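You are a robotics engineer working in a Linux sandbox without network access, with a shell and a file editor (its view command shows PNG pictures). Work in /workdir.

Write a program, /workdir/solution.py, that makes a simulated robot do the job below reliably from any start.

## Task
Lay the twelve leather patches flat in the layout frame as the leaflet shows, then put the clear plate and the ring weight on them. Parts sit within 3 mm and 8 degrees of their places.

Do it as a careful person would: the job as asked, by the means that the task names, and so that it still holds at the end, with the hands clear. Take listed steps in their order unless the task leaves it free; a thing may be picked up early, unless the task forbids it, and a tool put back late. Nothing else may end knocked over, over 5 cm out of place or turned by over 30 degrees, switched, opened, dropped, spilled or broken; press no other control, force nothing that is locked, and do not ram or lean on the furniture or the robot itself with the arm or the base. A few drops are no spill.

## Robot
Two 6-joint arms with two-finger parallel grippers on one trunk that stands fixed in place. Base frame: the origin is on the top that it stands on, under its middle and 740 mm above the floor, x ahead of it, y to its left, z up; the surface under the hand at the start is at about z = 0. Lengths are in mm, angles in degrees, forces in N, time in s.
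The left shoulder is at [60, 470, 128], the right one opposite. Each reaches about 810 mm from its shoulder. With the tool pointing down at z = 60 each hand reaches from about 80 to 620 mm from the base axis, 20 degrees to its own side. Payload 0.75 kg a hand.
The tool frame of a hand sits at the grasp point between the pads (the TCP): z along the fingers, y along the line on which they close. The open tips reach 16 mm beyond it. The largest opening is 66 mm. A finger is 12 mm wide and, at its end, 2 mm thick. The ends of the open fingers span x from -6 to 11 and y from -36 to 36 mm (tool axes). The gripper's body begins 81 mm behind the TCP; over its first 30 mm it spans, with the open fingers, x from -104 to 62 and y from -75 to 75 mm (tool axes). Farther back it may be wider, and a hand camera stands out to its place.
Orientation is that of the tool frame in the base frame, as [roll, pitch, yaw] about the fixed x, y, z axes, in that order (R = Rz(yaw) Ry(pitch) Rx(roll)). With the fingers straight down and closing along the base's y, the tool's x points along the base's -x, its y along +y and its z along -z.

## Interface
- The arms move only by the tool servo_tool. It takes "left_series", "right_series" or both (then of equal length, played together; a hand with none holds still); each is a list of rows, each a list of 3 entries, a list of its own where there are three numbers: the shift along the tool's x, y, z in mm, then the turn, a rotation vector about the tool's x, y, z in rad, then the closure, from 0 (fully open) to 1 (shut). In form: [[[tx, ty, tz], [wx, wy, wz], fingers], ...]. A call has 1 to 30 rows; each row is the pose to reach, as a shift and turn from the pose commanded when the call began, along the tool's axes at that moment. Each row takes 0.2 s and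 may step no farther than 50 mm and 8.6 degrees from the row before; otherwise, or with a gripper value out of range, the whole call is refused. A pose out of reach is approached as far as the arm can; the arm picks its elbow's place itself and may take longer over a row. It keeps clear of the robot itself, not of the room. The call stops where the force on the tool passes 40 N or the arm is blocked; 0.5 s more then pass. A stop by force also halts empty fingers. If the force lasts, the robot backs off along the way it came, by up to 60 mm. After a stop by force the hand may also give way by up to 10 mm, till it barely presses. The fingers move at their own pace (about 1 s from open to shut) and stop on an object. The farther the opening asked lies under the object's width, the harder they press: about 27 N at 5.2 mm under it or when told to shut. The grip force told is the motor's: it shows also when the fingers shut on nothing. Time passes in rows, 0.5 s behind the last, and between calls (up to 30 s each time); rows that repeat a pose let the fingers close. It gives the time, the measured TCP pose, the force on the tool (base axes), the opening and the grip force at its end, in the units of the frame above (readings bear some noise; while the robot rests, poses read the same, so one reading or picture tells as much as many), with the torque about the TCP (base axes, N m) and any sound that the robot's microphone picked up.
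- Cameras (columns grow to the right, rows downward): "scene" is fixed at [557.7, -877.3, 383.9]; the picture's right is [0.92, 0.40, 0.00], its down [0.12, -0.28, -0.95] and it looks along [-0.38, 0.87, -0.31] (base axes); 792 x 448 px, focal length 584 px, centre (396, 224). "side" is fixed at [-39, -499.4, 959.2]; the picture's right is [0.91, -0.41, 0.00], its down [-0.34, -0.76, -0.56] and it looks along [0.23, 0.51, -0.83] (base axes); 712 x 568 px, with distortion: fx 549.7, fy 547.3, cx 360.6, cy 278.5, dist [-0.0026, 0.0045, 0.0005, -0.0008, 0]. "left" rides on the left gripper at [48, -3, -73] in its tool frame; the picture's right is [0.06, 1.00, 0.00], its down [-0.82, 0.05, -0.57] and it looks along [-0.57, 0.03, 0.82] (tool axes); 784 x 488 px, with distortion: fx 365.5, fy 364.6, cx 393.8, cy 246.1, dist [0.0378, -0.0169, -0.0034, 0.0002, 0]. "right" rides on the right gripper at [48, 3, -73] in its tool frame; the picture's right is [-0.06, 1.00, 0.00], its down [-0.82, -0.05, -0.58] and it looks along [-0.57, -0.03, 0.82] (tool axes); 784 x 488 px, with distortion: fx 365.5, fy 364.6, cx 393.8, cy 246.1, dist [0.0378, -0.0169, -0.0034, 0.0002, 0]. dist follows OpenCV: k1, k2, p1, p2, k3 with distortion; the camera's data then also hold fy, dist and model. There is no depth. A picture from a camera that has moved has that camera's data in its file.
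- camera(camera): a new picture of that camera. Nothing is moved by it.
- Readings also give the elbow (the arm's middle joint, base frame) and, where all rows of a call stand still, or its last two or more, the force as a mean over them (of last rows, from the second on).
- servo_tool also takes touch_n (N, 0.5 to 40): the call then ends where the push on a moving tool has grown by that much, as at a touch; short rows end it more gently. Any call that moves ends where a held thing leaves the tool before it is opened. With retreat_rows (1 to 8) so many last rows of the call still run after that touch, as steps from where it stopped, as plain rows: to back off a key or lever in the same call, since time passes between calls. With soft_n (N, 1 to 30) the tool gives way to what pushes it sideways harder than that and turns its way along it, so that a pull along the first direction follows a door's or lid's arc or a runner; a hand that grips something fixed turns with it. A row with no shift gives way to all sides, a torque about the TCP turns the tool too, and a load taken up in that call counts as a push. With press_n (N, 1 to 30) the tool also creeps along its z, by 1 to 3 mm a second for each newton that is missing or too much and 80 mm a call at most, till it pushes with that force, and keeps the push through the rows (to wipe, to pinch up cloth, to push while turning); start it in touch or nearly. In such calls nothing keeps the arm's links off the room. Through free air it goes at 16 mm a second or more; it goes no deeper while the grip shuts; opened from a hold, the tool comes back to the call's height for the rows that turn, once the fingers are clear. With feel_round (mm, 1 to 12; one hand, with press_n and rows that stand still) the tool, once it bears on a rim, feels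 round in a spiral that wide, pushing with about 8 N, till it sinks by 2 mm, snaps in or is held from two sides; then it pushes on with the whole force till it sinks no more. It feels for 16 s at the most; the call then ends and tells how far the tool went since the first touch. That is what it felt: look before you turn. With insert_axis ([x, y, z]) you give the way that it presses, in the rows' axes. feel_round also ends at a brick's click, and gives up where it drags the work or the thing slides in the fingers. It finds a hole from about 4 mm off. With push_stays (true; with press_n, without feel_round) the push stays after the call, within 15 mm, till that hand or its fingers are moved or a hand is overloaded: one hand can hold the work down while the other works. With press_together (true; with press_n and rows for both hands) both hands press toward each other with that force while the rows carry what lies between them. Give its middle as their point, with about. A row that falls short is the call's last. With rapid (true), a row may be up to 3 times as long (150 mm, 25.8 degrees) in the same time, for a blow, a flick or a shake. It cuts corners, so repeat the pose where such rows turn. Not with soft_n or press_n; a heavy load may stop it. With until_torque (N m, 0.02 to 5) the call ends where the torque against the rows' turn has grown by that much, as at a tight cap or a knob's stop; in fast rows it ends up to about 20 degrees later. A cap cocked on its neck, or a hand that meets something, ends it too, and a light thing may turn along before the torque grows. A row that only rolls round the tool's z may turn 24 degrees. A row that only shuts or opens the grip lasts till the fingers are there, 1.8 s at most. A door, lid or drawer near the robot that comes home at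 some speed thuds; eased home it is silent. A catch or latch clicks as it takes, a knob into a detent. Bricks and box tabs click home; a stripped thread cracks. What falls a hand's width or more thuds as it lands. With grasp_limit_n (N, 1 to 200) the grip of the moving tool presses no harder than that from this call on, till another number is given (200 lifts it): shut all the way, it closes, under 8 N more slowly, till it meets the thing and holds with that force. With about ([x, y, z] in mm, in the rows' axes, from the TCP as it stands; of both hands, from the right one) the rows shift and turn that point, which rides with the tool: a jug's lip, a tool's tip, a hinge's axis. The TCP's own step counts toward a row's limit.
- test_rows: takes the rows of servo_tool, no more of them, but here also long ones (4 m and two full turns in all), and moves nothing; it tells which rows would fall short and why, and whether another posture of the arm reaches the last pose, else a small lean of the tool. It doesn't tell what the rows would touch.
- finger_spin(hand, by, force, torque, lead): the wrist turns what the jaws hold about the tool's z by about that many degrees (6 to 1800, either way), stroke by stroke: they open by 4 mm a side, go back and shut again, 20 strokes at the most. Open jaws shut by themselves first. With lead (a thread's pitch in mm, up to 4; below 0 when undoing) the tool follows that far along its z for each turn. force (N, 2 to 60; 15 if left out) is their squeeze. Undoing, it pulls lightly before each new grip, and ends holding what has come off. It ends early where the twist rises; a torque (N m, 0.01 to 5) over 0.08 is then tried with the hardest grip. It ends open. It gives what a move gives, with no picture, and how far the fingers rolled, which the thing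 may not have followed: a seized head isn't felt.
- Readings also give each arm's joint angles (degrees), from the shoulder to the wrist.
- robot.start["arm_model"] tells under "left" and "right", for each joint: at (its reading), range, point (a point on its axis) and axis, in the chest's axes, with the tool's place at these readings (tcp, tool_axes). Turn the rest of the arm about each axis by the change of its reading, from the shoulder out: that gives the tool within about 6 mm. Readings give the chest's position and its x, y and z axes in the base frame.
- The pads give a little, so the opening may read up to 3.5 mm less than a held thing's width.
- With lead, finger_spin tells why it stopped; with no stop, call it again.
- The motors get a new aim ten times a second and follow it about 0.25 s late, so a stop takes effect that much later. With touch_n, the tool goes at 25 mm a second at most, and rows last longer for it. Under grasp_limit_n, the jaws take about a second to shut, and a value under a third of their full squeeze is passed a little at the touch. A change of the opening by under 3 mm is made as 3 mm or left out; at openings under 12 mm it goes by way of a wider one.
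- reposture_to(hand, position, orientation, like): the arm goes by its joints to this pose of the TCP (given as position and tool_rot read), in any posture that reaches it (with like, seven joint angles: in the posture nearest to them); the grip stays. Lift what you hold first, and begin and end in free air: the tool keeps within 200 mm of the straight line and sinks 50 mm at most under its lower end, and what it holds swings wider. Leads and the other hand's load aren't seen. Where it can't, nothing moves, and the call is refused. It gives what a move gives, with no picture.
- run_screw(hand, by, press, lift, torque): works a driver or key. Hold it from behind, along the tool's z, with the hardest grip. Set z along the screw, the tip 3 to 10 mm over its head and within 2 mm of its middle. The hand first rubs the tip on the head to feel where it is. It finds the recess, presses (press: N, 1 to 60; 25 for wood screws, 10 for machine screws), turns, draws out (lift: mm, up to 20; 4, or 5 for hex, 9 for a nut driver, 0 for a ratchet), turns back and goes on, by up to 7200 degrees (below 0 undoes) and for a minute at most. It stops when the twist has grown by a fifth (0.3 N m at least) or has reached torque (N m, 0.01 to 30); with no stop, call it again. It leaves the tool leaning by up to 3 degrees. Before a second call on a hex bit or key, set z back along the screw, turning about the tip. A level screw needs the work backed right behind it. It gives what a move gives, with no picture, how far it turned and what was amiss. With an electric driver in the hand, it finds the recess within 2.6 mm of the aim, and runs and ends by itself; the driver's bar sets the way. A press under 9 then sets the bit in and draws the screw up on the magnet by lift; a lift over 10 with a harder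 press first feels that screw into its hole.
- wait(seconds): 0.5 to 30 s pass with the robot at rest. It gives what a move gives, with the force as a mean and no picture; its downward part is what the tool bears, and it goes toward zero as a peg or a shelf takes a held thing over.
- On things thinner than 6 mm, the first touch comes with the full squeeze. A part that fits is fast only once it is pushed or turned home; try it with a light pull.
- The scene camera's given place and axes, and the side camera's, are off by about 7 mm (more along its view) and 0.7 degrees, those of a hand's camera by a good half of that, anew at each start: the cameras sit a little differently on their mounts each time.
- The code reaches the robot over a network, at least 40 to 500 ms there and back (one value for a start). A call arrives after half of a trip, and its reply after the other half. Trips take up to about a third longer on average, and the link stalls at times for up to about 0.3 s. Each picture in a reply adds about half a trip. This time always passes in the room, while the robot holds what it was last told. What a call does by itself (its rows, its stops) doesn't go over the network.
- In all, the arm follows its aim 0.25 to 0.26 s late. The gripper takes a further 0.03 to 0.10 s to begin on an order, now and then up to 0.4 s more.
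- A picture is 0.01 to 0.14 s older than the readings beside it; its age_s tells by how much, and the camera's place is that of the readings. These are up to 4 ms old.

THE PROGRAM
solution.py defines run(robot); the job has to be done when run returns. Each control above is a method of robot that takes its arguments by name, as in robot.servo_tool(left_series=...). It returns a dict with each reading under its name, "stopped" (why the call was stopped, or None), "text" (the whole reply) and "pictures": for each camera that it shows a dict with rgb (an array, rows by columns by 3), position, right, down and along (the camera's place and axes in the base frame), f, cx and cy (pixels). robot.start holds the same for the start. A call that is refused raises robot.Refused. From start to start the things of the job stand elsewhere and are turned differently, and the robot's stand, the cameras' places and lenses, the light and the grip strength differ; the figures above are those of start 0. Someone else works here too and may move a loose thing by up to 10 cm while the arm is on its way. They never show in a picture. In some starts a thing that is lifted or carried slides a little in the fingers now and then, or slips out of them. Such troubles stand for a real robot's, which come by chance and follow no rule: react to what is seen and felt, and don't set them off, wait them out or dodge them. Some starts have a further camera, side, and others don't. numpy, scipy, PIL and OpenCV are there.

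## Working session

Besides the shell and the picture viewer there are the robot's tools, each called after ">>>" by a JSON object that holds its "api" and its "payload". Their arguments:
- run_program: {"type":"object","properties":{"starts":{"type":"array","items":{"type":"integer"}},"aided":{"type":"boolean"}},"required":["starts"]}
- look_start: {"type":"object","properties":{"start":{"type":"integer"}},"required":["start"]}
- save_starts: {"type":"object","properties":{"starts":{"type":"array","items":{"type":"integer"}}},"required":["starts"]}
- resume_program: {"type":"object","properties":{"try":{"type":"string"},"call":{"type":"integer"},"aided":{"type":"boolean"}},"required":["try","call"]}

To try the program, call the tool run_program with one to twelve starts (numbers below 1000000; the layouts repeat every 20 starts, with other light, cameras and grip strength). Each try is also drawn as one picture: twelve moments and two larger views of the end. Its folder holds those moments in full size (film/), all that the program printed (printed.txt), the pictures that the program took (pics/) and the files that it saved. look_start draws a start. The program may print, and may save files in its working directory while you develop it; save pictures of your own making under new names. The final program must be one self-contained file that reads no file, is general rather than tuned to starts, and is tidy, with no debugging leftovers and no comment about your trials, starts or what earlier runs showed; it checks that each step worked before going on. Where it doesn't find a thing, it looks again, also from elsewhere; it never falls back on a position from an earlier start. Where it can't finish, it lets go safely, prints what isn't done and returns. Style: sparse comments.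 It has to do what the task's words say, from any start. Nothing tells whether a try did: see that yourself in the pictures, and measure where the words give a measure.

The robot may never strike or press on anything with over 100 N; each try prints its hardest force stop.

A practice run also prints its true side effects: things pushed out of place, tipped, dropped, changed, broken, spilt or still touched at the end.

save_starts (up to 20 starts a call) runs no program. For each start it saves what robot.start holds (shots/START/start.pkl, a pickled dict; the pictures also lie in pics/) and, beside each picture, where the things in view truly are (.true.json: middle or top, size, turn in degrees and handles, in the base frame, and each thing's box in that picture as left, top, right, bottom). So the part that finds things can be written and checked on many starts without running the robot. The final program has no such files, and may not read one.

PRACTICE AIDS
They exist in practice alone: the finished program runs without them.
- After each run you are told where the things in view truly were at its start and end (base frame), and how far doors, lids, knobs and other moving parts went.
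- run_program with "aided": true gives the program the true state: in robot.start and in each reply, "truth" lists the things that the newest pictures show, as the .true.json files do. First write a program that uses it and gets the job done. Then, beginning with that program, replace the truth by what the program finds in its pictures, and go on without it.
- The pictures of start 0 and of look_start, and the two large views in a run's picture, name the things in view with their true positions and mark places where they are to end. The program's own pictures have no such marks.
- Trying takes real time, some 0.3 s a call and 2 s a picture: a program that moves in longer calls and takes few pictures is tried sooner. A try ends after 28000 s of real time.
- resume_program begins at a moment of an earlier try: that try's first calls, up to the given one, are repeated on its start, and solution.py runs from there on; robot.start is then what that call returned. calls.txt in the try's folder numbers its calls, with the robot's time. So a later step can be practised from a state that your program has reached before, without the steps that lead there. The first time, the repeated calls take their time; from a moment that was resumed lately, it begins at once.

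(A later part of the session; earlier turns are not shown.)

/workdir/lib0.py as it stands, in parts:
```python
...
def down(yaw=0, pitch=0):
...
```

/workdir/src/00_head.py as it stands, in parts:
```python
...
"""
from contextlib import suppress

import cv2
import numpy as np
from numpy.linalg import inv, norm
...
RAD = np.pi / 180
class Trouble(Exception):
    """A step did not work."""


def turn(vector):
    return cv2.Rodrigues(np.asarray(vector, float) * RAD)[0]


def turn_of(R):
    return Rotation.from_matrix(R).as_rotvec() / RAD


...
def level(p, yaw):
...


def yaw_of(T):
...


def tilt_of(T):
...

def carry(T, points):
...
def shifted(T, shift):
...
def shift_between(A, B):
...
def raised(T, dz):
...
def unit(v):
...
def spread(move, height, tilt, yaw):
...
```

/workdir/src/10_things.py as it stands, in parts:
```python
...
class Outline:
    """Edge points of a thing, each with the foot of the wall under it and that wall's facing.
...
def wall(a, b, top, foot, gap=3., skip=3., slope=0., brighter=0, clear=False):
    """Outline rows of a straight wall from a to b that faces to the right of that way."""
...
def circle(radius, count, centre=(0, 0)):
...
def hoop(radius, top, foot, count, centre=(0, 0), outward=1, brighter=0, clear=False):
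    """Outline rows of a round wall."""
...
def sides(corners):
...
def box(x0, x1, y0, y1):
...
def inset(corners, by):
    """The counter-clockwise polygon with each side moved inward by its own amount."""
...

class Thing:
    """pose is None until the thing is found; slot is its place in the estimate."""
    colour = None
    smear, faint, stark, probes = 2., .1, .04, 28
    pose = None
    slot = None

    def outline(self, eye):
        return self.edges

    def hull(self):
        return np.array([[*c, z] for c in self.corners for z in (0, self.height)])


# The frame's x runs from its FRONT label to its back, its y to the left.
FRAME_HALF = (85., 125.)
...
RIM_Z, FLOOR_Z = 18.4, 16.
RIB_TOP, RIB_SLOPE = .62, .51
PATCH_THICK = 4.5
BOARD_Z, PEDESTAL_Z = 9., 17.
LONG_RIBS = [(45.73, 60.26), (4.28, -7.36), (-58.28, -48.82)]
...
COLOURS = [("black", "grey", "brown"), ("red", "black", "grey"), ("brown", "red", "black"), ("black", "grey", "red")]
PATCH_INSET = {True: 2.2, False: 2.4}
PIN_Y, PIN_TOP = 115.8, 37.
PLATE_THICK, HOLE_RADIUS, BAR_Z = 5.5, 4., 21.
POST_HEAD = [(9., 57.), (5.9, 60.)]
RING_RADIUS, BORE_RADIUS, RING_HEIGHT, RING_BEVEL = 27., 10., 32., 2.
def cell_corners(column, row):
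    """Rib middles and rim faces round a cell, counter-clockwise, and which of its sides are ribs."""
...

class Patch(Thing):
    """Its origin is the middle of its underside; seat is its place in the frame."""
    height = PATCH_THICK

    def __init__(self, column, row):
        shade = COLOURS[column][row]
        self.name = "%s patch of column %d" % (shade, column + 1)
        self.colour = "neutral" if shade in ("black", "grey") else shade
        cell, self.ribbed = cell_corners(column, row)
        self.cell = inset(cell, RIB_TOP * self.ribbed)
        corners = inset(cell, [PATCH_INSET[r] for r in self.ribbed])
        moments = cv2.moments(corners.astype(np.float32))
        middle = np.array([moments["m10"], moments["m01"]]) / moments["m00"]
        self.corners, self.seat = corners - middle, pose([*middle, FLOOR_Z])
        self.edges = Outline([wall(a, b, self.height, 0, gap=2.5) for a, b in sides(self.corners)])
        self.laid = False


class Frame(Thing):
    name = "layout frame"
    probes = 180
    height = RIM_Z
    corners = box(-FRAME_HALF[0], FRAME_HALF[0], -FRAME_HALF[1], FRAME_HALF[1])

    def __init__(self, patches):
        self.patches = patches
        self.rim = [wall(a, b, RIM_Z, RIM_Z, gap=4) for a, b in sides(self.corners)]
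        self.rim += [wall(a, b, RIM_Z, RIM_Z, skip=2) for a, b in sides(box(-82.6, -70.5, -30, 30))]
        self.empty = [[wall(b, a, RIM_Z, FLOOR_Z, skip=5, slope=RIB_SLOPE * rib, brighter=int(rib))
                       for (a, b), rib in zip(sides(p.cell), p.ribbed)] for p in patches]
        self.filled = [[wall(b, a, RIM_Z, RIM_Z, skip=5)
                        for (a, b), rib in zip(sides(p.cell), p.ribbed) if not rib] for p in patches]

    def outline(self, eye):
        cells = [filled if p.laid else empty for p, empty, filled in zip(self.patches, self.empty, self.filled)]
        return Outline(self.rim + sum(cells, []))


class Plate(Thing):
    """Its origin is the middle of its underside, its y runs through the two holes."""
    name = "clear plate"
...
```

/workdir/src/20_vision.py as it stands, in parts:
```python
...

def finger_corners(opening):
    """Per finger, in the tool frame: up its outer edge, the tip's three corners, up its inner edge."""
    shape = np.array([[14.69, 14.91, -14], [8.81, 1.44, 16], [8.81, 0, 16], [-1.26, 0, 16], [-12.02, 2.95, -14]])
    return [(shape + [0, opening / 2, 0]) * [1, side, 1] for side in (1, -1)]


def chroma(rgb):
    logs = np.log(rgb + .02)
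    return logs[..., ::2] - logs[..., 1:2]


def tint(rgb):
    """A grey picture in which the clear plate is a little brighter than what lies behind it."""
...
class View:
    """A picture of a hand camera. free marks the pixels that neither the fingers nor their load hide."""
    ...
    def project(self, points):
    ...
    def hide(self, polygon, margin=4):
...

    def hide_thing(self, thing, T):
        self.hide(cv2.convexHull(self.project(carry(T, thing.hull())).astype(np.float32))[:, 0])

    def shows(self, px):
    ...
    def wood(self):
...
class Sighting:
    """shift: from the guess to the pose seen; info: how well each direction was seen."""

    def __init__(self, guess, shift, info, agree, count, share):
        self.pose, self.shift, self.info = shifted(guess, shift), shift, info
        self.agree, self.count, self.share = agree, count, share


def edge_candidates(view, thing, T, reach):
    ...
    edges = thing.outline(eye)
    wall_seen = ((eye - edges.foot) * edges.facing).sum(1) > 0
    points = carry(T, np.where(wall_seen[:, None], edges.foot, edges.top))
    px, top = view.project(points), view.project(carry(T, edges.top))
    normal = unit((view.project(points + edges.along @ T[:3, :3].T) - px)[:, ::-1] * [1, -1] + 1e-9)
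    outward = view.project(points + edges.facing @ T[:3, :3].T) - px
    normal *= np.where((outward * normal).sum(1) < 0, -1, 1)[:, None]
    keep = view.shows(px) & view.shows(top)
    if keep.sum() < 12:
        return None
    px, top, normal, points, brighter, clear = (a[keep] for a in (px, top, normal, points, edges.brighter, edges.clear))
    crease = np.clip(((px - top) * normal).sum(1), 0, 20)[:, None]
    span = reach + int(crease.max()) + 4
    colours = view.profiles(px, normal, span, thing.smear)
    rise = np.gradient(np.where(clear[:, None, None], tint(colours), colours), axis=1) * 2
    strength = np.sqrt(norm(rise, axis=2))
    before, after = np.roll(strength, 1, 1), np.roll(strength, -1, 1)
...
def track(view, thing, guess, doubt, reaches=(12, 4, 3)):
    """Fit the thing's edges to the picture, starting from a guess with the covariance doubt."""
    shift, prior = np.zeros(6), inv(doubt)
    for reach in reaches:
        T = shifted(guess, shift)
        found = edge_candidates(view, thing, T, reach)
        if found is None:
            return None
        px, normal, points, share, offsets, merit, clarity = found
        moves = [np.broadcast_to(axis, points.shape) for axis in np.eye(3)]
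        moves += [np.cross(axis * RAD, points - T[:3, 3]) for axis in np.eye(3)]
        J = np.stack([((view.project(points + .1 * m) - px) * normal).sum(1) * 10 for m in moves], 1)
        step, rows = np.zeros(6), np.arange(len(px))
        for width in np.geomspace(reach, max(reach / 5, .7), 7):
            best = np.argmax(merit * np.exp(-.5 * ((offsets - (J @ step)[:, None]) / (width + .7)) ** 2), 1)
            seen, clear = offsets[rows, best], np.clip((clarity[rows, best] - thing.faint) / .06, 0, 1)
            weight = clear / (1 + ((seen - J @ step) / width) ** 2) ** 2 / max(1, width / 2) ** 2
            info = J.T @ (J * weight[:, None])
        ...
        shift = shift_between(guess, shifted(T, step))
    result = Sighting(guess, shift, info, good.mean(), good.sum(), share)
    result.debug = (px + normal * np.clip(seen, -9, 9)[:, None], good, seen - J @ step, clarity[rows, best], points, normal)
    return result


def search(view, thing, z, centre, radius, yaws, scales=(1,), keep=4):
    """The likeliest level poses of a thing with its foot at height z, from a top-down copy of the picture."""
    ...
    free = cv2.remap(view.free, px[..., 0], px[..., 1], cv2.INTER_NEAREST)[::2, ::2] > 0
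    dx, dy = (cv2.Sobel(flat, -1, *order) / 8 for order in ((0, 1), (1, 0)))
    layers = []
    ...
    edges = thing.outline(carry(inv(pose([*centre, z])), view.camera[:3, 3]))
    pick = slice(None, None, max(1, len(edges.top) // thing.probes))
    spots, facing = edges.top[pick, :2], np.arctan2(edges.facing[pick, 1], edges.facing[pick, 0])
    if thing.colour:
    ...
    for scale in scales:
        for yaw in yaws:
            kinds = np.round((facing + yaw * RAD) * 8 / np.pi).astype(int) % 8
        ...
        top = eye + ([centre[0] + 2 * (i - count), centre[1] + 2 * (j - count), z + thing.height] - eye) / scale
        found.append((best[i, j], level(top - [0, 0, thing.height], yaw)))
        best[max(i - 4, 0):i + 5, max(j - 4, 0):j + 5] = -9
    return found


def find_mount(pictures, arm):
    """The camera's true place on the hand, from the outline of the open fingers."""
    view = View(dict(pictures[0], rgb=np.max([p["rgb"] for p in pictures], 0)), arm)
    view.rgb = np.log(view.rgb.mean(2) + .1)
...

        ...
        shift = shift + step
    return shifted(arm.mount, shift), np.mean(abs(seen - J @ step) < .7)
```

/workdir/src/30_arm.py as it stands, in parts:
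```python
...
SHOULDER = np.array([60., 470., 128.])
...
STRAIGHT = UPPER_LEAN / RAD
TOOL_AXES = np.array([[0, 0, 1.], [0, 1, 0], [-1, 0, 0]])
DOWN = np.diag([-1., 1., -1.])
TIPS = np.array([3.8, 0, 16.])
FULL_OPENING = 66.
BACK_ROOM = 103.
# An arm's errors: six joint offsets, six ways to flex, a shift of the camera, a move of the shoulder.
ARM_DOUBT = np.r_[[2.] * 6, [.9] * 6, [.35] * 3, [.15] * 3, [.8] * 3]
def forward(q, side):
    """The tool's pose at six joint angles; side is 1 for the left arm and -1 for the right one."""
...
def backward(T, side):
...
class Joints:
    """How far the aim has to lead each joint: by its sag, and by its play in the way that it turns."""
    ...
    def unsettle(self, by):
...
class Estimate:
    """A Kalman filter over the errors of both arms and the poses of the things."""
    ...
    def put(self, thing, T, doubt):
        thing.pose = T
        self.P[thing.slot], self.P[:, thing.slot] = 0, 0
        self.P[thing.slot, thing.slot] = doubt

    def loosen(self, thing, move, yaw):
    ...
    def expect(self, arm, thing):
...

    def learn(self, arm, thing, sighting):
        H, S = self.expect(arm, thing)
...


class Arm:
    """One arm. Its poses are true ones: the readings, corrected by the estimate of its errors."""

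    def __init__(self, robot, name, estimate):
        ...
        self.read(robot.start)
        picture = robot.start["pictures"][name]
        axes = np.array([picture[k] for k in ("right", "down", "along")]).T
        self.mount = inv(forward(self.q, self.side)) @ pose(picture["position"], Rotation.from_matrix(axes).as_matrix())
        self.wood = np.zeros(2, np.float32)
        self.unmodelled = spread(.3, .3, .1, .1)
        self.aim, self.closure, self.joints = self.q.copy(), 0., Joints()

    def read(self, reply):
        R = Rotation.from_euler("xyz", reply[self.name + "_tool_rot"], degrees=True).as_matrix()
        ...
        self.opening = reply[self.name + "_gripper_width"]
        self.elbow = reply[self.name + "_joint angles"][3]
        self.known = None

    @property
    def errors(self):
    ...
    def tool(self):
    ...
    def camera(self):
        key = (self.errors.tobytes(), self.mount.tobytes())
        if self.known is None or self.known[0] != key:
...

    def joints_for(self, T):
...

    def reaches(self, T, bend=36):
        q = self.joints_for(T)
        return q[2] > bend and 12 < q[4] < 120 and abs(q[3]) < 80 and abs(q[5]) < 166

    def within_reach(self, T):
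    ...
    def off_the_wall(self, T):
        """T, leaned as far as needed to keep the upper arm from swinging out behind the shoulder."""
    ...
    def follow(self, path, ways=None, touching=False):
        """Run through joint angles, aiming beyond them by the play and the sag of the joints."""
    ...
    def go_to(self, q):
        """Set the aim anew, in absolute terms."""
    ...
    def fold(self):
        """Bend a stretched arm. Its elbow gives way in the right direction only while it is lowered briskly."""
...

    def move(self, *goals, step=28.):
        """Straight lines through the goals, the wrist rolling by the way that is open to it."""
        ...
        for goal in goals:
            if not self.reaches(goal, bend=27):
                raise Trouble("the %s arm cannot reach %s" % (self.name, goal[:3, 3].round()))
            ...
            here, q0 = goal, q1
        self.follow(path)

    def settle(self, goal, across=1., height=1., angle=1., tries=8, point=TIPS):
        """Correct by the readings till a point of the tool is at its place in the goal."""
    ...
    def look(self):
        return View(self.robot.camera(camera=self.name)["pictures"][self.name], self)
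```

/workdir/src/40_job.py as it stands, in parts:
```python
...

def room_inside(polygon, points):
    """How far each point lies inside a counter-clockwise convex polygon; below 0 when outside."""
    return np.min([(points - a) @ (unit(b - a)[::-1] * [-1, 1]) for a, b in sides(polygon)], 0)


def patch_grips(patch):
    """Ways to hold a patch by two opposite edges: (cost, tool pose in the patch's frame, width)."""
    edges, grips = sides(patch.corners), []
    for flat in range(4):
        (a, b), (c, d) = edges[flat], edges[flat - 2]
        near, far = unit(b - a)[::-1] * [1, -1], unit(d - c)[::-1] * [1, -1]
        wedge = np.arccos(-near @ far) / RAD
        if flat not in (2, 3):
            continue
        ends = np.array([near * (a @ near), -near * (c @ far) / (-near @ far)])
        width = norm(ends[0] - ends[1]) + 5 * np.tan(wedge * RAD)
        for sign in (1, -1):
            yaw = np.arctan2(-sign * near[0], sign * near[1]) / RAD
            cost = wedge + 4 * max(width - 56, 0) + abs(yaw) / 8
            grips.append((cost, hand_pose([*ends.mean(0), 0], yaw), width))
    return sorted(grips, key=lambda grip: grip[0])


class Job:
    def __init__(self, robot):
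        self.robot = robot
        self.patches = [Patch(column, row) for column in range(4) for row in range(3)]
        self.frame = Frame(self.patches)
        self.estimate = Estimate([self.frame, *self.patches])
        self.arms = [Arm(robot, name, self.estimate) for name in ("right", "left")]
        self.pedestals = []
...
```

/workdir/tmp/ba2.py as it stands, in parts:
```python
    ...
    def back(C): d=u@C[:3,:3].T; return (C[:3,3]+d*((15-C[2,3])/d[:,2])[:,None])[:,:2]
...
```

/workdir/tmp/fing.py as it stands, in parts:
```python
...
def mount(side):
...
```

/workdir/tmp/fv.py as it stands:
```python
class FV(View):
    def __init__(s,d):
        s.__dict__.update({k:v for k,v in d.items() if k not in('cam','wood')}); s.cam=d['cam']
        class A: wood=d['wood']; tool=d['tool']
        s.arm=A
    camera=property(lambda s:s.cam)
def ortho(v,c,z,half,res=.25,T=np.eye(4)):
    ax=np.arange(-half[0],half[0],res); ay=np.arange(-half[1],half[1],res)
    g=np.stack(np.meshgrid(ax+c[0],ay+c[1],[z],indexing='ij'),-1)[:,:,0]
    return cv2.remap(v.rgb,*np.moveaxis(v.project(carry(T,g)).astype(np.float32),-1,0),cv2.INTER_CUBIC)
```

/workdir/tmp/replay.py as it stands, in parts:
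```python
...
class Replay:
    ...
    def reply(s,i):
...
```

View /workdir/tmp/a.jpg

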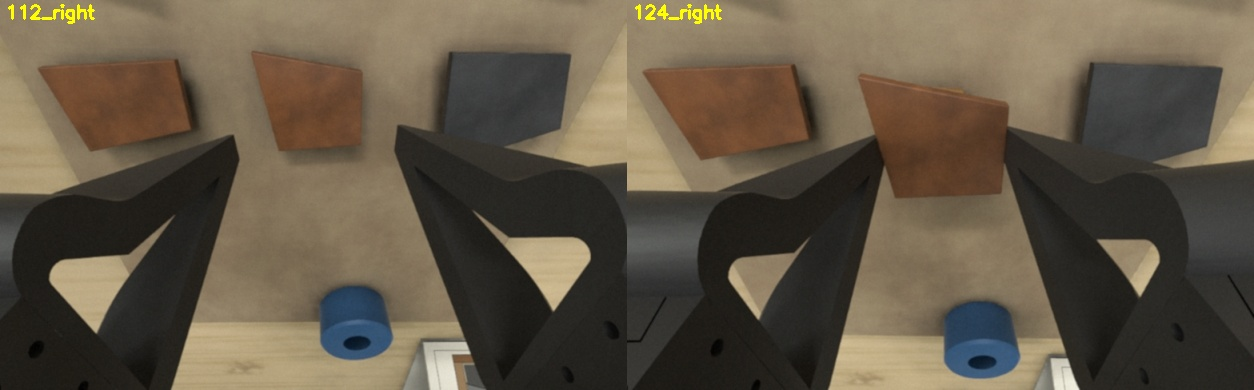

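```bash
cd /workdir && cp -r src tmp/src_old && python3 - <<'E'
s=open('src/00_head.py').read()
s=s.replace('import cv2\n','import cv2\n',1).replace('from contextlib import suppress\n','from contextlib import suppress\nfrom copy import copy\n')
s=s.rstrip('\n')+'''


def footprint(T, corners):
    return corners @ T[:2, :2].T + T[:2, 3]


'''
open('src/00_head.py','w').write(s)

open('src/05_hand.py','w').write('''# ---------------------------------------------------------------- the hand

DOWN = np.diag([-1., 1., -1.])
TIPS = np.array([3.8, 0, 16.])
FULL_OPENING = 66.


def hand_pose(point, yaw=0., pitch=0., beyond=0.):
    """The tool pointing down with its fingertips at the point, or so far beyond it. Pitch leans the wrist back."""
    return pose(point, turn([0, 0, yaw]) @ turn([0, -pitch, 0]) @ DOWN) @ pose([0, 0, beyond] - TIPS)


def finger_corners(opening):
    """Per finger, in the tool frame: up its outer edge, the tip's three corners, up its inner edge."""
    shape = np.array([[14.69, 14.91, -14], [8.81, 1.44, 16], [8.81, 0, 16], [-1.26, 0, 16], [-12.02, 2.95, -14]])
    return [(shape + [0, opening / 2, 0]) * [1, side, 1] for side in (1, -1)]


def tip_corners(T, opening):
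    return carry(T, np.vstack([finger[1:4] for finger in finger_corners(opening)]))


class Grip:
    """A way to hold a thing: the tool's pose in the thing's frame, the width held and the play round it."""

    def __init__(self, cost, tool, width, play):
        self.cost, self.tool, self.width, self.play = cost, tool, width, min(play, FULL_OPENING - width)


''')

s=open('src/10_things.py').read()
a=s.index('class Thing:'); b=s.index("# The frame's x runs")
s=s[:a]+'''def room_inside(polygon, points):
    """How far each point lies inside a counter-clockwise convex polygon; below 0 when outside."""
    return np.min([(points - a) @ (unit(b - a)[::-1] * [-1, 1]) for a, b in sides(polygon)], 0)


class Thing:
    """pose is where it was last seen, lost whether it has to be looked for, rest its place once laid in the frame.

    A part is carried lift above its seat, and lined up with its lowest point poise above it.
    """
    colour, clear, heavy = None, False, False
    smear, faint, stark, probes = 2., .1, .04, 28
    least_agree, least_share = .75, .5
    pose = rest = slot = None
    lost = True

    def outline(self, eye):
        return self.edges

    def hull(self):
        return np.array([[*c, z] for c in self.corners for z in (0, self.height)])

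    def blocks(self):
        return [(self.corners, self.height)]

    def fits(self, seen):
        return seen is not None and seen.agree > self.least_agree and seen.share > self.least_share


'''+s[b:]
a=s.index('class Patch(Thing):')
s=s[:a]+'''class Patch(Thing):
    """Its origin is the middle of its underside."""
    height, usual_z, yaws, likely = PATCH_THICK, BOARD_Z, range(0, 360, 6), 1.3
    lift, poise, squeeze = 39., 4.6, 12

    def __init__(self, column, row):
        shade = COLOURS[column][row]
        self.name = "%s patch of column %d" % (shade, column + 1)
        self.colour = "neutral" if shade in ("black", "grey") else shade
        cell, self.ribbed = cell_corners(column, row)
        self.cell = inset(cell, RIB_TOP * self.ribbed)
        corners = inset(cell, [PATCH_INSET[r] for r in self.ribbed])
        moments = cv2.moments(corners.astype(np.float32))
        middle = np.array([moments["m10"], moments["m01"]]) / moments["m00"]
        self.corners, self.seats = corners - middle, [pose([*middle, FLOOR_Z])]
        self.edges = Outline([wall(a, b, self.height, 0, gap=2.5) for a, b in sides(self.corners)])
        self.grips = [grip for edge in (2, 3) for grip in self.grips_at(edge)]

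    def grips_at(self, edge):
        """Grips with one pad flat on this edge and the other on the edge opposite."""
        (a, b), (c, d) = sides(self.corners)[edge], sides(self.corners)[edge - 2]
        near, far = unit(b - a)[::-1] * [1, -1], unit(d - c)[::-1] * [1, -1]
        wedge = np.arccos(-near @ far) / RAD
        ends = np.array([near * (a @ near), -near * (c @ far) / (-near @ far)])
        width = norm(ends[0] - ends[1]) + 5 * np.tan(wedge * RAD)
        for sign in (1, -1):
            yaw = np.arctan2(-sign * near[0], sign * near[1]) / RAD
            cost = wedge + 4 * max(width - 56, 0) + abs(yaw) / 8
            for pitch, play, extra in ((0, 14, 0), (0, 4, 20), (16, 14, 70)):
                yield Grip(cost + extra, hand_pose([*ends.mean(0), -.8], yaw, pitch), width, play)

    def room(self, rest):
        return room_inside(self.cell, footprint(rest, self.corners))

    def lies_well(self, rest):
        return self.room(rest).min() > .25 and carry(rest, self.hull()[::2])[:, 2].max() < FLOOR_Z + 1.8


class Frame(Thing):
    name = "layout frame"
    height, usual_z, yaws, likely = RIM_Z, 0., range(-45, 46, 3), .5
    probes, least_agree, least_share = 180, .65, .05
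    corners = box(-FRAME_HALF[0], FRAME_HALF[0], -FRAME_HALF[1], FRAME_HALF[1])

    def __init__(self, patches):
        self.patches = patches
        self.rim = [wall(a, b, RIM_Z, RIM_Z, gap=4) for a, b in sides(self.corners)]
        self.rim += [wall(a, b, RIM_Z, RIM_Z, skip=2) for a, b in sides(box(-82.6, -70.5, -30, 30))]
        self.empty = [[wall(b, a, RIM_Z, FLOOR_Z, skip=5, slope=RIB_SLOPE * rib, brighter=int(rib))
                       for (a, b), rib in zip(sides(p.cell), p.ribbed)] for p in patches]

    def outline(self, eye):
        """The rim, the walls of the empty cells, and the far edges of the patches that are laid."""
        rows, top = list(self.rim), FLOOR_Z + PATCH_THICK
        for patch, empty in zip(self.patches, self.empty):
            rows += empty if patch.rest is None else [
                wall(a, b, top, top, gap=4) for a, b in sides(footprint(patch.rest, patch.corners))
                if (eye[:2] - a) @ (unit(b - a)[::-1] * [-1, 1]) > 0]
        return Outline(rows)

    def blocks(self):
        return super().blocks() + [(circle(8, 8, (0, y)), PIN_TOP) for y in (-PIN_Y, PIN_Y)]


def round_grips(z, width, pitch_cost, yaw_cost):
    return [Grip(pitch_cost * pitch + yaw_cost * abs(np.sin(yaw * RAD)), hand_pose([0, 0, z], yaw, pitch, 14), width, 24)
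            for yaw in range(0, 360, 15) for pitch in (0, 8, 16, 24, 30)]


class Plate(Thing):
    """Its origin is the middle of its underside, its y runs through the two holes. It is held by its post."""
    name, clear, heavy = "clear plate", True, True
    height, usual_z, yaws, likely = PLATE_THICK, BAR_Z, range(0, 180, 3), .45
    smear, faint, stark, probes, least_agree, least_share = 4., .13, .02, 120, .6, .25
    lift, poise, squeeze = 36., 21., 200
    corners = box(-70, 70, -125, 125)
    seats = [level([0, 0, FLOOR_Z + PATCH_THICK], yaw) for yaw in (0, 180)]

    def __init__(self):
        rows = [wall(a, b, self.height, 0, gap=5, brighter=-1, clear=True) for a, b in sides(self.corners)]
        rows += [hoop(HOLE_RADIUS, self.height, 0, 12, (0, y), -1, -1, True) for y in (-PIN_Y, PIN_Y)]
        rows += [hoop(radius, z, z, 20) for radius, z in POST_HEAD]
        self.edges = Outline(rows)
        self.grips = round_grips(45, 2 * POST_RADIUS, 1.5, 30)

    def hull(self):
        return np.array([[*p, z] for p in circle(POST_RADIUS, 12) for z in (self.height, POST_TOP)])

    def blocks(self):
        return super().blocks() + [(circle(POST_RADIUS, 8), POST_TOP)]

    def lies_well(self, rest):
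        holes = carry(rest, [[0, -PIN_Y, 0], [0, PIN_Y, 0]])
        return abs(abs(holes) - [0, PIN_Y, FLOOR_Z + PATCH_THICK]).max() < 2.5 and tilt_of(rest) < 2


class Ring(Thing):
    """Its seats are given from the plate."""
    name, colour, heavy = "ring weight", "blue", True
    height, usual_z, yaws, likely = RING_HEIGHT, BOARD_Z / 2, (0,), .9
    least_agree, least_share = .6, .3
    lift, poise, squeeze = 66., 60., 200
    corners = circle(RING_RADIUS, 16)
    seats = [level([0, 0, PLATE_THICK], yaw) for yaw in range(0, 360, 15)]

    def __init__(self):
        self.grips = round_grips(19, 2 * RING_RADIUS, 1, 0)

    def outline(self, eye):
        low, high = (hoop(RING_RADIUS, z, z, 48) for z in (RING_BEVEL, self.height - RING_BEVEL))
        near = ((eye - low[:, :3]) * low[:, 9:12]).sum(1) > 0
        return Outline([low[near], high[~near], hoop(BORE_RADIUS, self.height, self.height, 20, outward=-1)])

    def lies_well(self, rest):
        return norm(rest[:2, 3]) < 4 and abs(rest[2, 3] - FLOOR_Z - PATCH_THICK - PLATE_THICK) < 4


'''
s=s.replace('POST_HEAD = [(9., 57.), (5.9, 60.)]','POST_RADIUS, POST_TOP = 9., 60.\nPOST_HEAD = [(POST_RADIUS, 57.), (5.9, POST_TOP)]')
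s=s.replace('BOARD_Z, PEDESTAL_Z = 9., 17.','BOARD_Z, PEDESTAL_Z, PEDESTAL_RADIUS = 9., 17., 13.')
open('src/10_things.py','w').write(s)

s=open('src/20_vision.py').read()
a=s.index('def finger_corners'); b=s.index('def chroma')
s=s[:a]+s[b:]
s=s.replace('''    def hide_thing(self, thing, T):
        self.hide(cv2.convexHull(self.project(carry(T, thing.hull())).astype(np.float32))[:, 0])
''','''    def without(self, thing, T):
        view = copy(self)
        view.free = self.free.copy()
        view.hide(cv2.convexHull(self.project(carry(T, thing.hull())).astype(np.float32))[:, 0])
        return view
''')
s=s.replace('''    """shift: from the guess to the pose seen; info: how well each direction was seen."""

    def __init__(self, guess, shift, info, agree, count, share):
        self.pose, self.shift, self.info = shifted(guess, shift), shift, info
        self.agree, self.count, self.share = agree, count, share
''','''    """info: how well each direction of the pose was seen; pull: how the picture still pulls against the guess.

    share is the part of the thing's edges that was in view, agree the part of those that the picture bore out.
    """

    def __init__(self, T, info, pull, agree, share):
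        self.pose, self.info, self.pull, self.agree, self.share = T, info, pull, agree, share
''')
s=s.replace('result = Sighting(guess, shift, info, good.mean(), good.sum(), share)','result = Sighting(shifted(guess, shift), info, prior @ shift, good.mean(), share)')
s=s.replace('if keep.sum() < 12:','if keep.sum() < 20:')
s=s.replace('def search(view, thing, z, centre, radius, yaws, scales=(1,), keep=4):','def search(view, thing, z, centre, radius, scales, keep=6):')
s=s.replace('for yaw in yaws:','for yaw in thing.yaws:')
s=s.replace('dx, dy = (cv2.Sobel(flat, -1, *order) / 8','dx, dy = (cv2.Sobel(tint(flat) if thing.clear else flat, -1, *order) / 8')
s=s.replace('''    pick = slice(None, None, max(1, len(edges.top) // thing.probes))
''','''    pick = np.flatnonzero(abs(edges.top[:, 2] - thing.height) < 3)[::max(1, len(edges.top) // thing.probes)]
''')
s=s.replace('''        found.append((best[i, j], level(top - [0, 0, thing.height], yaw)))
''','''        if best[i, j] > thing.likely:
            found.append(level(top - [0, 0, thing.height], yaw))
''')
open('src/20_vision.py','w').write(s)

s=open('src/30_arm.py').read()
s=s.replace('''DOWN = np.diag([-1., 1., -1.])
TIPS = np.array([3.8, 0, 16.])
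FULL_OPENING = 66.
''','')
s=s.replace('''        thing.pose = T
        self.P[thing.slot], ''','''        thing.pose, thing.rest, thing.lost = T, None, False
        self.P[thing.slot], ''')
a=s.index('    def learn(self, arm, thing, sighting):'); b=s.index('class Arm:')
s=s[:a]+'''    def tension(self, arm, thing, seen):
        H, S = self.expect(arm, thing)
        give = inv(np.eye(6) + seen.info @ S)
        return H, S, give, give @ (seen.pull + seen.info @ shift_between(thing.pose, seen.pose))

    def surprises(self, arm, thing, seen):
        _, S, _, force = self.tension(arm, thing, seen)
        return force @ S @ force > 30

    def learn(self, arm, thing, seen):
        H, _, give, force = self.tension(arm, thing, seen)
        gain = self.P @ H.T
        step = gain @ force
        self.P -= gain @ give @ seen.info @ gain.T
        self.P = (self.P + self.P.T) / 2
        self.P[arm.slot, arm.slot] += np.diag((ARM_DOUBT * .012) ** 2)
        self.errors += step[:len(self.errors)]
        for other in self.things:
            if other.pose is not None:
                other.pose = shifted(other.pose, step[other.slot])

    def reload(self, arm):
        """A change of load bends the arm anew."""
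        self.P[arm.slot, arm.slot] += np.diag(np.r_[[0] * 6, [.4] * 6, [0] * 9] ** 2)


'''+s[b:]
s=s.replace('''        axes = np.array([picture[k] for k in ("right", "down", "along")]).T
        self.mount = inv(forward(self.q, self.side)) @ pose(picture["position"], Rotation.from_matrix(axes).as_matrix())
''','''        self.mount = self.given_mount = inv(forward(self.q, self.side)) @ camera_pose(picture)
''')
s=s.replace('''        self.aim, self.closure, self.joints = self.q.copy(), 0., Joints()
''','''        self.aim, self.closure, self.joints = self.q.copy(), 0., Joints()
        self.load = self.hold = self.held_opening = None
''')
s=s.replace('''class Arm:
    """One arm. Its poses are true ones: the readings, corrected by the estimate of its errors."""
''','''def camera_pose(picture):
    axes = np.array([picture[k] for k in ("right", "down", "along")]).T
    return pose(picture["position"], Rotation.from_matrix(axes).as_matrix())


class Arm:
    """One arm. Its poses are true ones: the readings, corrected by the estimate of its errors.

    load is the thing in its fingers, and hold the pose of that thing in the tool frame.
    """
''')
s=s.replace('''        key = (self.errors.tobytes(), self.mount.tobytes())''','''        key = self.errors.tobytes(), self.mount.tobytes(), self.q.tobytes()''')
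s=s.replace('''        self.elbow = reply[self.name + "_joint angles"][3]
        self.known = None
''','''        self.elbow = reply[self.name + "_joint angles"][3]
''').replace('self.load = self.hold = self.held_opening = None','self.load = self.hold = self.held_opening = self.known = None')
s=s.replace('''    def reaches(self, T, bend=36):
        q = self.joints_for(T)
        return q[2] > bend and 12 < q[4] < 120 and abs(q[3]) < 80 and abs(q[5]) < 166
''','''    def strain(self, T, lift=0., bend=36.):
        """How awkward it is to hold the tool at T and up to lift above it; infinite where it is out of reach."""
        for q in (self.joints_for(raised(T, lift)), self.joints_for(T)):
            if not (q[2] > bend and 12 < q[4] < 120 and abs(q[3]) < 80 and abs(q[5]) < 166):
                return np.inf
        return abs(q[5]) / 40 + abs(q[3]) / 4 + max(50 - q[2], 0) / 3

    def lowest(self, T):
        """The height of the lowest point of the fingers and their load, with the tool at T."""
        points = [tip_corners(T, self.opening)]
        if self.load:
            points.append(carry(T @ self.hold, np.c_[self.load.corners, np.zeros(len(self.load.corners))]))
        return np.vstack(points)[:, 2].min()

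    def at_height(self, T, z):
        return raised(T, z - self.lowest(T))
''')
s=s.replace('''    def move(self, *goals, step=28.):''','''    def move(self, *goals, step=28., touching=False):''')
s=s.replace('if not self.reaches(goal, bend=27):','if np.isinf(self.strain(goal, bend=27)):')
s=s.replace('''        self.follow(path)

''','''        self.follow(path, touching=touching)

    def descend(self, goal, slack):
        """Go down to the goal, bearing only lightly on whatever the hand meets there."""
        for beyond in (.5, 2, 3.5):
            self.move(raised(goal, -beyond), step=8., touching=True)
            if self.tool[2, 3] - goal[2, 3] < slack:
                return
        raise Trouble("the %s hand met something on its way down" % self.name)

''')
s=s.replace('''        return View(self.robot.camera(camera=self.name)["pictures"][self.name], self)
''','''        picture = self.robot.camera(camera=self.name)["pictures"][self.name]
        self.q = backward(camera_pose(picture) @ inv(self.given_mount), self.side)
        return View(picture, self)

    def set_load(self, thing, hold=None):
        if (thing or self.load).heavy:
            self.joints.unsettle(.4)
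            self.estimate.reload(self)
        self.load, self.hold, self.held_opening = thing, hold, self.opening
''')
open('src/30_arm.py','w').write(s.rstrip('\n')+'\n\n\n')
E
cat > src/40_table.py <<'E'
# ---------------------------------------------------------------- getting about and finding things

CARRY_Z, POST_CLEAR_Z = 55., 94.
PARK = (250., 390., 140.)
TOUR = [(x, y) for x in (330, 230, 440, 110) for y in (-70, 70, -230, 230, -380, 390)]


class Table:
    """The arms, and what is known of the things on the table."""

    def __init__(self, robot):
        self.robot = robot
        self.patches = [Patch(column, row) for column in range(4) for row in range(3)]
        self.frame, self.plate, self.ring = Frame(self.patches), Plate(), Ring()
        self.parts = [*self.patches, self.plate, self.ring]
        self.estimate = Estimate([self.frame, *self.parts])
        self.arms = [Arm(robot, name, self.estimate) for name in ("right", "left")]
        self.pedestals = []

    def place_of(self, thing):
        if thing.rest is not None:
            return self.frame.pose @ thing.rest
        return None if thing.lost else thing.pose

    def obstacles(self, but=None):
        """The footprint and top height of everything that is known to stand about."""
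        blocks = [(circle(PEDESTAL_RADIUS, 8, p), PEDESTAL_Z) for p in self.pedestals]
        for thing in (self.frame, *self.parts):
            T = self.place_of(thing)
            if thing is not but and T is not None:
                blocks += [(footprint(T, corners), T[2, 3] + top) for corners, top in thing.blocks()]
        return blocks

    def clear_height(self, arm, a, b):
        way = np.linspace(a[:2, 3], b[:2, 3], 30)
        reach = 75 + (norm(arm.load.corners, axis=1).max() if arm.load else 0)
        near = [top for corners, top in self.obstacles() if room_inside(corners, way).max() > -reach]
        return max(CARRY_Z, max(near, default=0) + 13)

    def travel(self, arm, goal):
        """Up, across above all that stands in the way, and down."""
        here = arm.tool
        z = self.clear_height(arm, here, goal)
        if arm.lowest(here) < z - 6:
            arm.move(arm.at_height(here, z), step=14.)
        if arm.lowest(goal) < z - 3:
            arm.move(arm.at_height(goal, z))
        arm.move(goal, step=14. if arm.lowest(goal) < z - 3 else 28.)

    def park(self, arm):
        if arm.tool[1, 3] * arm.side < PARK[1] - 30 or arm.lowest(arm.tool) < CARRY_Z + 30:
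            self.travel(arm, hand_pose(np.multiply(PARK, [1, arm.side, 1])))

    def use(self, arm):
        for other in self.arms:
            if other is not arm:
                self.park(other)

    def look(self, arm):
        """A picture with the arm's load blanked out, once its place in the fingers is measured anew."""
        view = arm.look()
        if not arm.load:
            return view
        for doubt, reaches in ((spread(1, 1, 1.5, 2), (8, 4, 3)), (spread(4, 4, 8, 10), (30, 16, 8, 4, 3))):
            seen = track(view, arm.load, arm.tool @ arm.hold, doubt, reaches)
            if arm.load.fits(seen):
                arm.hold = inv(arm.tool) @ seen.pose
                return view.without(arm.load, seen.pose)
        raise Unseen("the %s is not seen in the hand" % arm.load.name)

    def look_down(self, arm, x, y):
        """A wide view. It is taken from lower down far out on the right, where the tray hangs."""
        self.use(arm)
        self.travel(arm, arm.within_reach(hand_pose([x, y, 105 if x > 340 and y < -120 else 150], 0, -12)))
        return self.look(arm)

    def accept(self, view, thing, seen):
        """Learn from a sighting. Gives the thing's pose as this picture shows it."""
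        local = inv(view.camera) @ seen.pose
        self.estimate.learn(view.arm, thing, seen)
        return view.camera @ local

    def sight(self, view, thing):
        """Follow a thing from where it should be; if it is not about there, it is lost."""
        doubt = self.estimate.expect(view.arm, thing)[1]
        for slack, reaches in ((0, (10, 4, 3)), (1, (26, 12, 5, 3))):
            seen = track(view, thing, thing.pose, doubt + slack * spread(5, 1, .5, 4), reaches)
            if thing.fits(seen):
                if self.estimate.surprises(view.arm, thing, seen):
                    self.estimate.loosen(thing, 10, 5)
                return self.accept(view, thing, seen)
        thing.lost = True
        raise Trouble("the %s is not where it was" % thing.name)

    def detect(self, view, thing, centre, z=None):
        """The best sighting of a thing round the centre. Without z it may lie higher or lower, and tilted."""
        others = [self.place_of(p) for p in self.patches if p is not thing and thing in self.patches]
        taken = [T[:2, 3] for T in others if T is not None]
        if z is None:
            guesses = search(view, thing, thing.usual_z, centre, 180, (.92, .96, 1, 1.04, 1.08))
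            doubt, reaches = spread(8, 8, 4, 4), (12, 6, 4, 3)
        else:
            guesses = search(view, thing, z, centre, 180, (1,))
            doubt, reaches = spread(3, 2, .5, 4), (6, 3, 3)
        trials = [track(view, thing, T, doubt, reaches) for T in guesses if all(norm(T[:2, 3] - p) > 8 for p in taken)]
        trials = [seen for seen in trials if thing.fits(seen) and seen.share > thing.least_share + .22]
        return max(trials, key=lambda seen: seen.agree, default=None)

    def adopt(self, view, thing, seen, z=None):
        """Take a thing that was found anew into the estimate."""
        if thing is self.frame:
            z = 0.
        if thing.pose is None or thing is not self.frame or self.estimate.surprises(view.arm, thing, seen):
            T = level([*seen.pose[:2, 3], seen.pose[2, 3] if z is None else z], yaw_of(seen.pose))
            self.estimate.put(thing, T, spread(50, 8, 4, 20) if z is None else spread(50, .2, .05, 20))
        thing.lost = False
        self.accept(view, thing, seen)

    def spot(self, view, thing, centre):
        seen = self.detect(view, thing, centre)
        if seen:
            self.adopt(view, thing, seen)
        return bool(seen)

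    def find(self, thing):
        """Look for a thing round its last place, then all over the table."""
        nearby = [] if thing.pose is None else thing.pose[:2, 3] + [[25, 0], [90, 0], [-45, 0], [25, 80], [25, -80]]
        for x, y in [*nearby, *TOUR]:
            arm = self.arms[int(y > 0)]
            if self.spot(self.look_down(arm, max(x, 110), y), thing, (x, y)):
                return
        raise Missing("the %s is not to be found" % thing.name)

    def wake(self, arm):
        if arm.elbow < STRAIGHT + 15:
            arm.fold()
        arm.go_to(arm.aim)
        arm.mount = find_mount(self.robot.start["pictures"][arm.name], arm)

    def calibrate(self, arm):
        """Views of the frame from three sides tell how the arm truly stands."""
        for x, y in ((300, 20), (380, 20), (220, 20), (300, 130), (300, -90)):
            view = self.look_down(arm, x, y)
            arm.wood = view.wood()
            if self.spot(view, self.frame, (x, y)):
                break
        else:
            raise Missing("the %s arm does not see the layout frame" % arm.name)
        for place, yaw in (((0, 0, 75), 0), ((0, 110 * arm.side, 90), -50 * arm.side)):
            self.travel(arm, arm.within_reach(hand_pose(carry(self.frame.pose, place), yaw)))
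            self.sight(self.look(arm), self.frame)

    def survey(self, arm):
        """Find the parts on this arm's side."""
        for x in (240, 330, 440):
            centre = (x, 270 * arm.side + 40)
            view = self.look_down(arm, *centre)
            trials = [(self.detect(view, p, centre, PEDESTAL_Z), p) for p in self.patches if p.lost and x < 400]
            for seen, patch in sorted([t for t in trials if t[0]], key=lambda t: -t[0].agree):
                if all(norm(seen.pose[:2, 3] - p) > 20 for p in self.pedestals):
                    self.adopt(view, patch, seen, PEDESTAL_Z)
                    self.pedestals.append(patch.pose[:2, 3])
            for thing in (self.plate, self.ring):
                if thing.lost and x > 300:
                    self.spot(view, thing, centre)


E
cat > src/50_job.py <<'E'
# ---------------------------------------------------------------- the job

RELAY_COST = 40.


def resting(T):
    return level(T[:3, 3], yaw_of(T)) if tilt_of(T) < 3 else T


class Job(Table):
    def seats(self, part):
        """The poses in the frame that are right for a part."""
        return [self.plate.rest @ seat if part is self.ring else seat for seat in part.seats]

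    def free_spot(self, part):
        """A place on the bare table that both arms reach, to hand a part over; None if there is none."""
        spots = np.array([[x, y] for x in range(40, 470, 10) for y in range(-150, 160, 10)], float)
        radius = norm(part.corners, axis=1).max()
        room = np.min([*[-room_inside(corners, spots) - radius - 12 for corners, _ in self.obstacles(part)],
                       *[norm(spots - p, axis=1) - radius - 62 for p in self.pedestals],
                       *[565 - norm(spots - SHOULDER[:2] * [1, side], axis=1) for side in (1, -1)],
                       norm(spots, axis=1) - radius - 75], 0)
        return spots[room.argmax()] if room.max() > -8 else None

    def grasp_pose(self, part, grip, obstacles):
        """The tool's pose for a grip, raised till the fingertips clear what is under them, and by how much."""
        T = resting(part.pose) @ grip.tool
        tips = tip_corners(T, grip.width + grip.play)
        under = [top for corners, top in obstacles if room_inside(corners, tips[:, :2]).max() > -grip.play / 8]
        floor = max(under + [part.pose[2, 3] if part.pose[2, 3] < BOARD_Z + 3 else BOARD_Z])
        by = max(floor + .5 - tips[:, 2].min(), 0)
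        return raised(T, by), by

    def plan(self, part):
        """The arm and the grip that best take a part to its seat, or else to where the other arm can."""
        seats = [self.frame.pose @ seat for seat in self.seats(part)]
        spot, obstacles, options = self.free_spot(part), self.obstacles(part), []
        for grip in part.grips:
            start, by = self.grasp_pose(part, grip, obstacles)
            for arm in self.arms:
                cost = grip.cost + arm.strain(start, part.lift) + 8 * by + 50 * max(by - 3.6, 0)
                if np.isfinite(cost):
                    options.append((cost, arm, grip))
        relay = RELAY_COST if spot is not None and norm(part.pose[:2, 3] - spot) > 50 else np.inf
        best = (np.inf, None, None)
        for cost, arm, grip in sorted(options, key=lambda option: option[0]):
            if cost < best[0]:
                cost += min(relay, *[arm.strain(seat @ grip.tool, part.lift) for seat in seats])
                best = min(best, (cost, arm, grip), key=lambda option: option[0])
        if best[1] is None:
            raise Missing("the %s is out of reach" % part.name)
        return best[1:]

    def fetch(self, part):
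        arm, grip = self.plan(part)
        self.use(arm)
        arm.closure = 1 - (grip.width + grip.play) / FULL_OPENING
        hover = resting(part.pose) @ grip.tool
        self.travel(arm, arm.at_height(hover, self.clear_height(arm, hover, hover)))
        before = part.pose
        self.sight(self.look(arm), part)
        if abs(shift_between(before, part.pose)).max() > 8:
            raise Trouble("the %s lies elsewhere than it seemed" % part.name)
        grip.cost += 15
        for above, across in ((part.height + 5 if part is not self.plate else 20, 3), (2.5, grip.play / 6)):
            goal = arm.off_the_wall(self.grasp_pose(part, grip, self.obstacles(part))[0])
            arm.move(raised(goal, above), step=12.)
            if not arm.settle(raised(goal, above), across, 2., 2., tries=20):
                raise Trouble("the hand does not come to rest at the %s" % part.name)
            if above > 3:
                self.sight(self.look(arm), part)
        arm.descend(goal, 1.)
        hold = inv(arm.tool) @ resting(part.pose)
        arm.grip(0, grasp_limit_n=part.squeeze)
        arm.set_load(part, hold @ np.eye(4))
        arm.hold[1, 3] += (inv(grip.tool) - hold)[1, 3]
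        part.lost = True
        if abs(arm.opening - grip.width + 2) > 6:
            raise Unseen("the grip on the %s is %.0f mm wide" % (part.name, arm.opening))
        grip.cost -= 15
        arm.move(arm.at_height(arm.tool, self.clear_height(arm, arm.tool, arm.tool)), step=12.)

    def release(self, arm, play):
        """Let go, and draw the fingers straight up."""
        part, T = arm.load, arm.tool @ arm.hold
        arm.grip(arm.opening + play)
        arm.set_load(None)
        self.estimate.put(part, T, spread(3, 3, 2, 4))
        arm.move(raised(arm.tool, 8), arm.at_height(arm.tool, self.clear_height(arm, arm.tool, arm.tool)), step=12.)

    def set_down(self, arm):
        """Put the load on the bare table."""
        part, spot = arm.load, self.free_spot(arm.load)
        if spot is None:
            raise Missing("there is no room to put down the %s" % part.name)
        yaw = yaw_of(self.frame.pose)
        goals = [(level([*spot, 0], yaw + turned) @ inv(arm.hold), abs(turned) / 4) for turned in range(-165, 181, 15)]
        goal = min(goals, key=lambda g: arm.strain(g[0], CARRY_Z, 30) + g[1])[0]
        goal = arm.at_height(goal, 0 if part.heavy else 1)
        self.travel(arm, raised(goal, 9))
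        arm.settle(raised(goal, 4), 4, 2, 4)
        arm.descend(goal, 1.)
        self.release(arm, 14)
        self.estimate.put(part, level([*part.pose[:2, 3], 0], yaw_of(part.pose)), spread(4, .2, .05, 5))

    def line_up(self, arm, seat):
        """Bring the load exactly over its seat, as the camera shows them both. Gives the tool's pose for the seat."""
        part = arm.load
        across, angle = (.8, .4) if part.heavy else (.6, .7)
        for _ in range(9):
            T = self.sight(self.look(arm), self.frame) @ seat
            goal, point = arm.at_height(T @ inv(arm.hold), T[2, 3] + part.poise), arm.hold[:3, 3]
            miss = shift_between(arm.tool @ arm.hold, goal @ arm.hold)
            if norm(miss[:2]) < across and abs(miss[2]) < 1.8 and abs(miss[5]) < angle and norm(miss[3:5]) < 1.5:
                return T @ inv(arm.hold)
            if norm(miss[:2]) > 15:
                self.travel(arm, raised(goal, part.lift - part.poise))
            elif norm(miss[:3]) > 9 or norm(miss[:2]) > 3:
                arm.move(raised(goal, 5), step=10.)
            else:
                arm.settle(goal, across * .65, 1.3, angle * .6, tries=16, point=point)
        raise Trouble("the %s does not line up" % part.name)

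    def thread(self, arm, goal):
        """Lower the load over the pins or the post."""
        part, hold = arm.load, arm.hold
        for height in np.arange(part.poise - 11, 4, -12):
            arm.descend(raised(goal, height), 3.)
            if height > part.poise - 12:
                self.look(arm)
                slid = shift_between(hold, arm.hold)
                if norm(slid[:3]) > 3 or norm(slid[3:5]) > 2:
                    raise Trouble("the %s caught on its way down" % part.name)
        arm.descend(raised(goal, -2), 3.5)

    def deliver(self, arm):
        part = arm.load
        self.use(arm)
        strain, seat = min(((arm.strain(self.frame.pose @ seat @ inv(arm.hold), part.lift, 31), seat)
                            for seat in self.seats(part)), key=lambda option: option[0])
        if np.isinf(strain):
            self.look(arm)
            return self.set_down(arm)
        goal = self.frame.pose @ seat @ inv(arm.hold)
        self.travel(arm, arm.at_height(goal, self.clear_height(arm, goal, goal)))
        goal = self.line_up(arm, seat)
        if part.heavy:
            self.thread(arm, goal)
        self.release(arm, 20 if part.heavy else 4.5)
        part.pose = self.frame.pose @ seat

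    def hover_over(self, part):
        """Bring a camera over a part, unless one is there."""
        goal = hand_pose([*part.pose[:2, 3], part.pose[2, 3] + part.lift + 25 * part.heavy], yaw_of(self.frame.pose))
        for arm in self.arms:
            if norm(carry(arm.tool, TIPS)[:2] - part.pose[:2, 3]) < 25:
                return arm
        arm = self.arms[int(part.pose[1, 3] > 0)]
        self.use(arm)
        self.travel(arm, arm.within_reach(goal))
        return arm

    def nudge(self, arm, patch, T, seat):
        """Slide a patch that rides on a rib into its cell, under the shut fingertips."""
        corner = patch.corners[patch.room(inv(self.frame.pose) @ T).argmin()]
        start, end = (carry(P, [*corner * .35, patch.height]) for P in (T, seat))
        way = np.r_[(end - start)[:2], 0]
        goal = pose(start, arm.tool[:3, :3]) @ pose(-TIPS)
        arm.closure = 1.
        arm.move(raised(goal, 8), step=12.)
        arm.settle(raised(goal, 3), 3, 1.5, 5)
        arm.descend(raised(goal, -1.5), 2.5)
        arm.move(pose(way + unit(way) - [0, 0, 2.5]) @ goal, step=1., touching=True)
        arm.move(arm.at_height(arm.tool, CARRY_Z), step=12.)
        arm.grip(FULL_OPENING)

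    def check(self, part, seat):
        """Look at a part that is about at its seat. It counts as laid only if it lies well."""
        arm = self.hover_over(part)
        view = self.look(arm)
        frame = self.sight(view.without(part, part.pose), self.frame)
        guess = frame @ inv(self.frame.pose) @ part.pose
        seen = track(view, part, guess, spread(1.5, 1, 2, 3), (12, 5, 3, 3))
        if not part.fits(seen):
            part.lost = True
            raise Trouble("the %s is not seen in the frame" % part.name)
        rest = inv(frame) @ seen.pose
        if part.lies_well(rest):
            part.rest = rest
            return
        self.estimate.put(part, seen.pose, spread(1, 1, 1.5, 2))
        part.misfits += 1
        if not part.heavy and part.misfits % 4:
            self.nudge(arm, part, seen.pose, frame @ seat)

    def near_seat(self, part):
        for seat in self.seats(part):
            miss = shift_between(self.frame.pose @ seat, part.pose)
            if norm(miss[:2]) < 7 and abs(miss[2]) < 6 and (abs(miss[5]) < 10 or part is self.ring):
                return seat

    def step(self, part):
        """Do whatever comes next for a part."""
        holder = next((arm for arm in self.arms if arm.load is part), None)
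        if self.frame.lost:
            self.find(self.frame)
        elif holder:
            self.deliver(holder)
        elif part.lost:
            self.find(part)
        elif self.near_seat(part) is not None and (part.misfits == 0 or not part.heavy and part.misfits % 4):
            self.check(part, self.near_seat(part))
        else:
            self.fetch(part)
            part.misfits = 0

    def recover(self, trouble):
        """Find out what the hands still hold. A load that is held badly is put down."""
        for arm in self.arms:
            if arm.load:
                arm.read(self.robot.wait(seconds=.5))
                if arm.opening < max(arm.held_opening - 10, 8):
                    part, T = arm.load, arm.tool @ arm.hold
                    arm.set_load(None)
                    part.pose = T
                    arm.grip(FULL_OPENING)
                elif isinstance(trouble, Unseen):
                    self.let_go(arm)

    def let_go(self, arm):
        part = arm.load
        if arm.lowest(arm.tool) < part.pose[2, 3] + 5 and norm((arm.tool @ arm.hold - part.pose)[:2, 3]) < 15:
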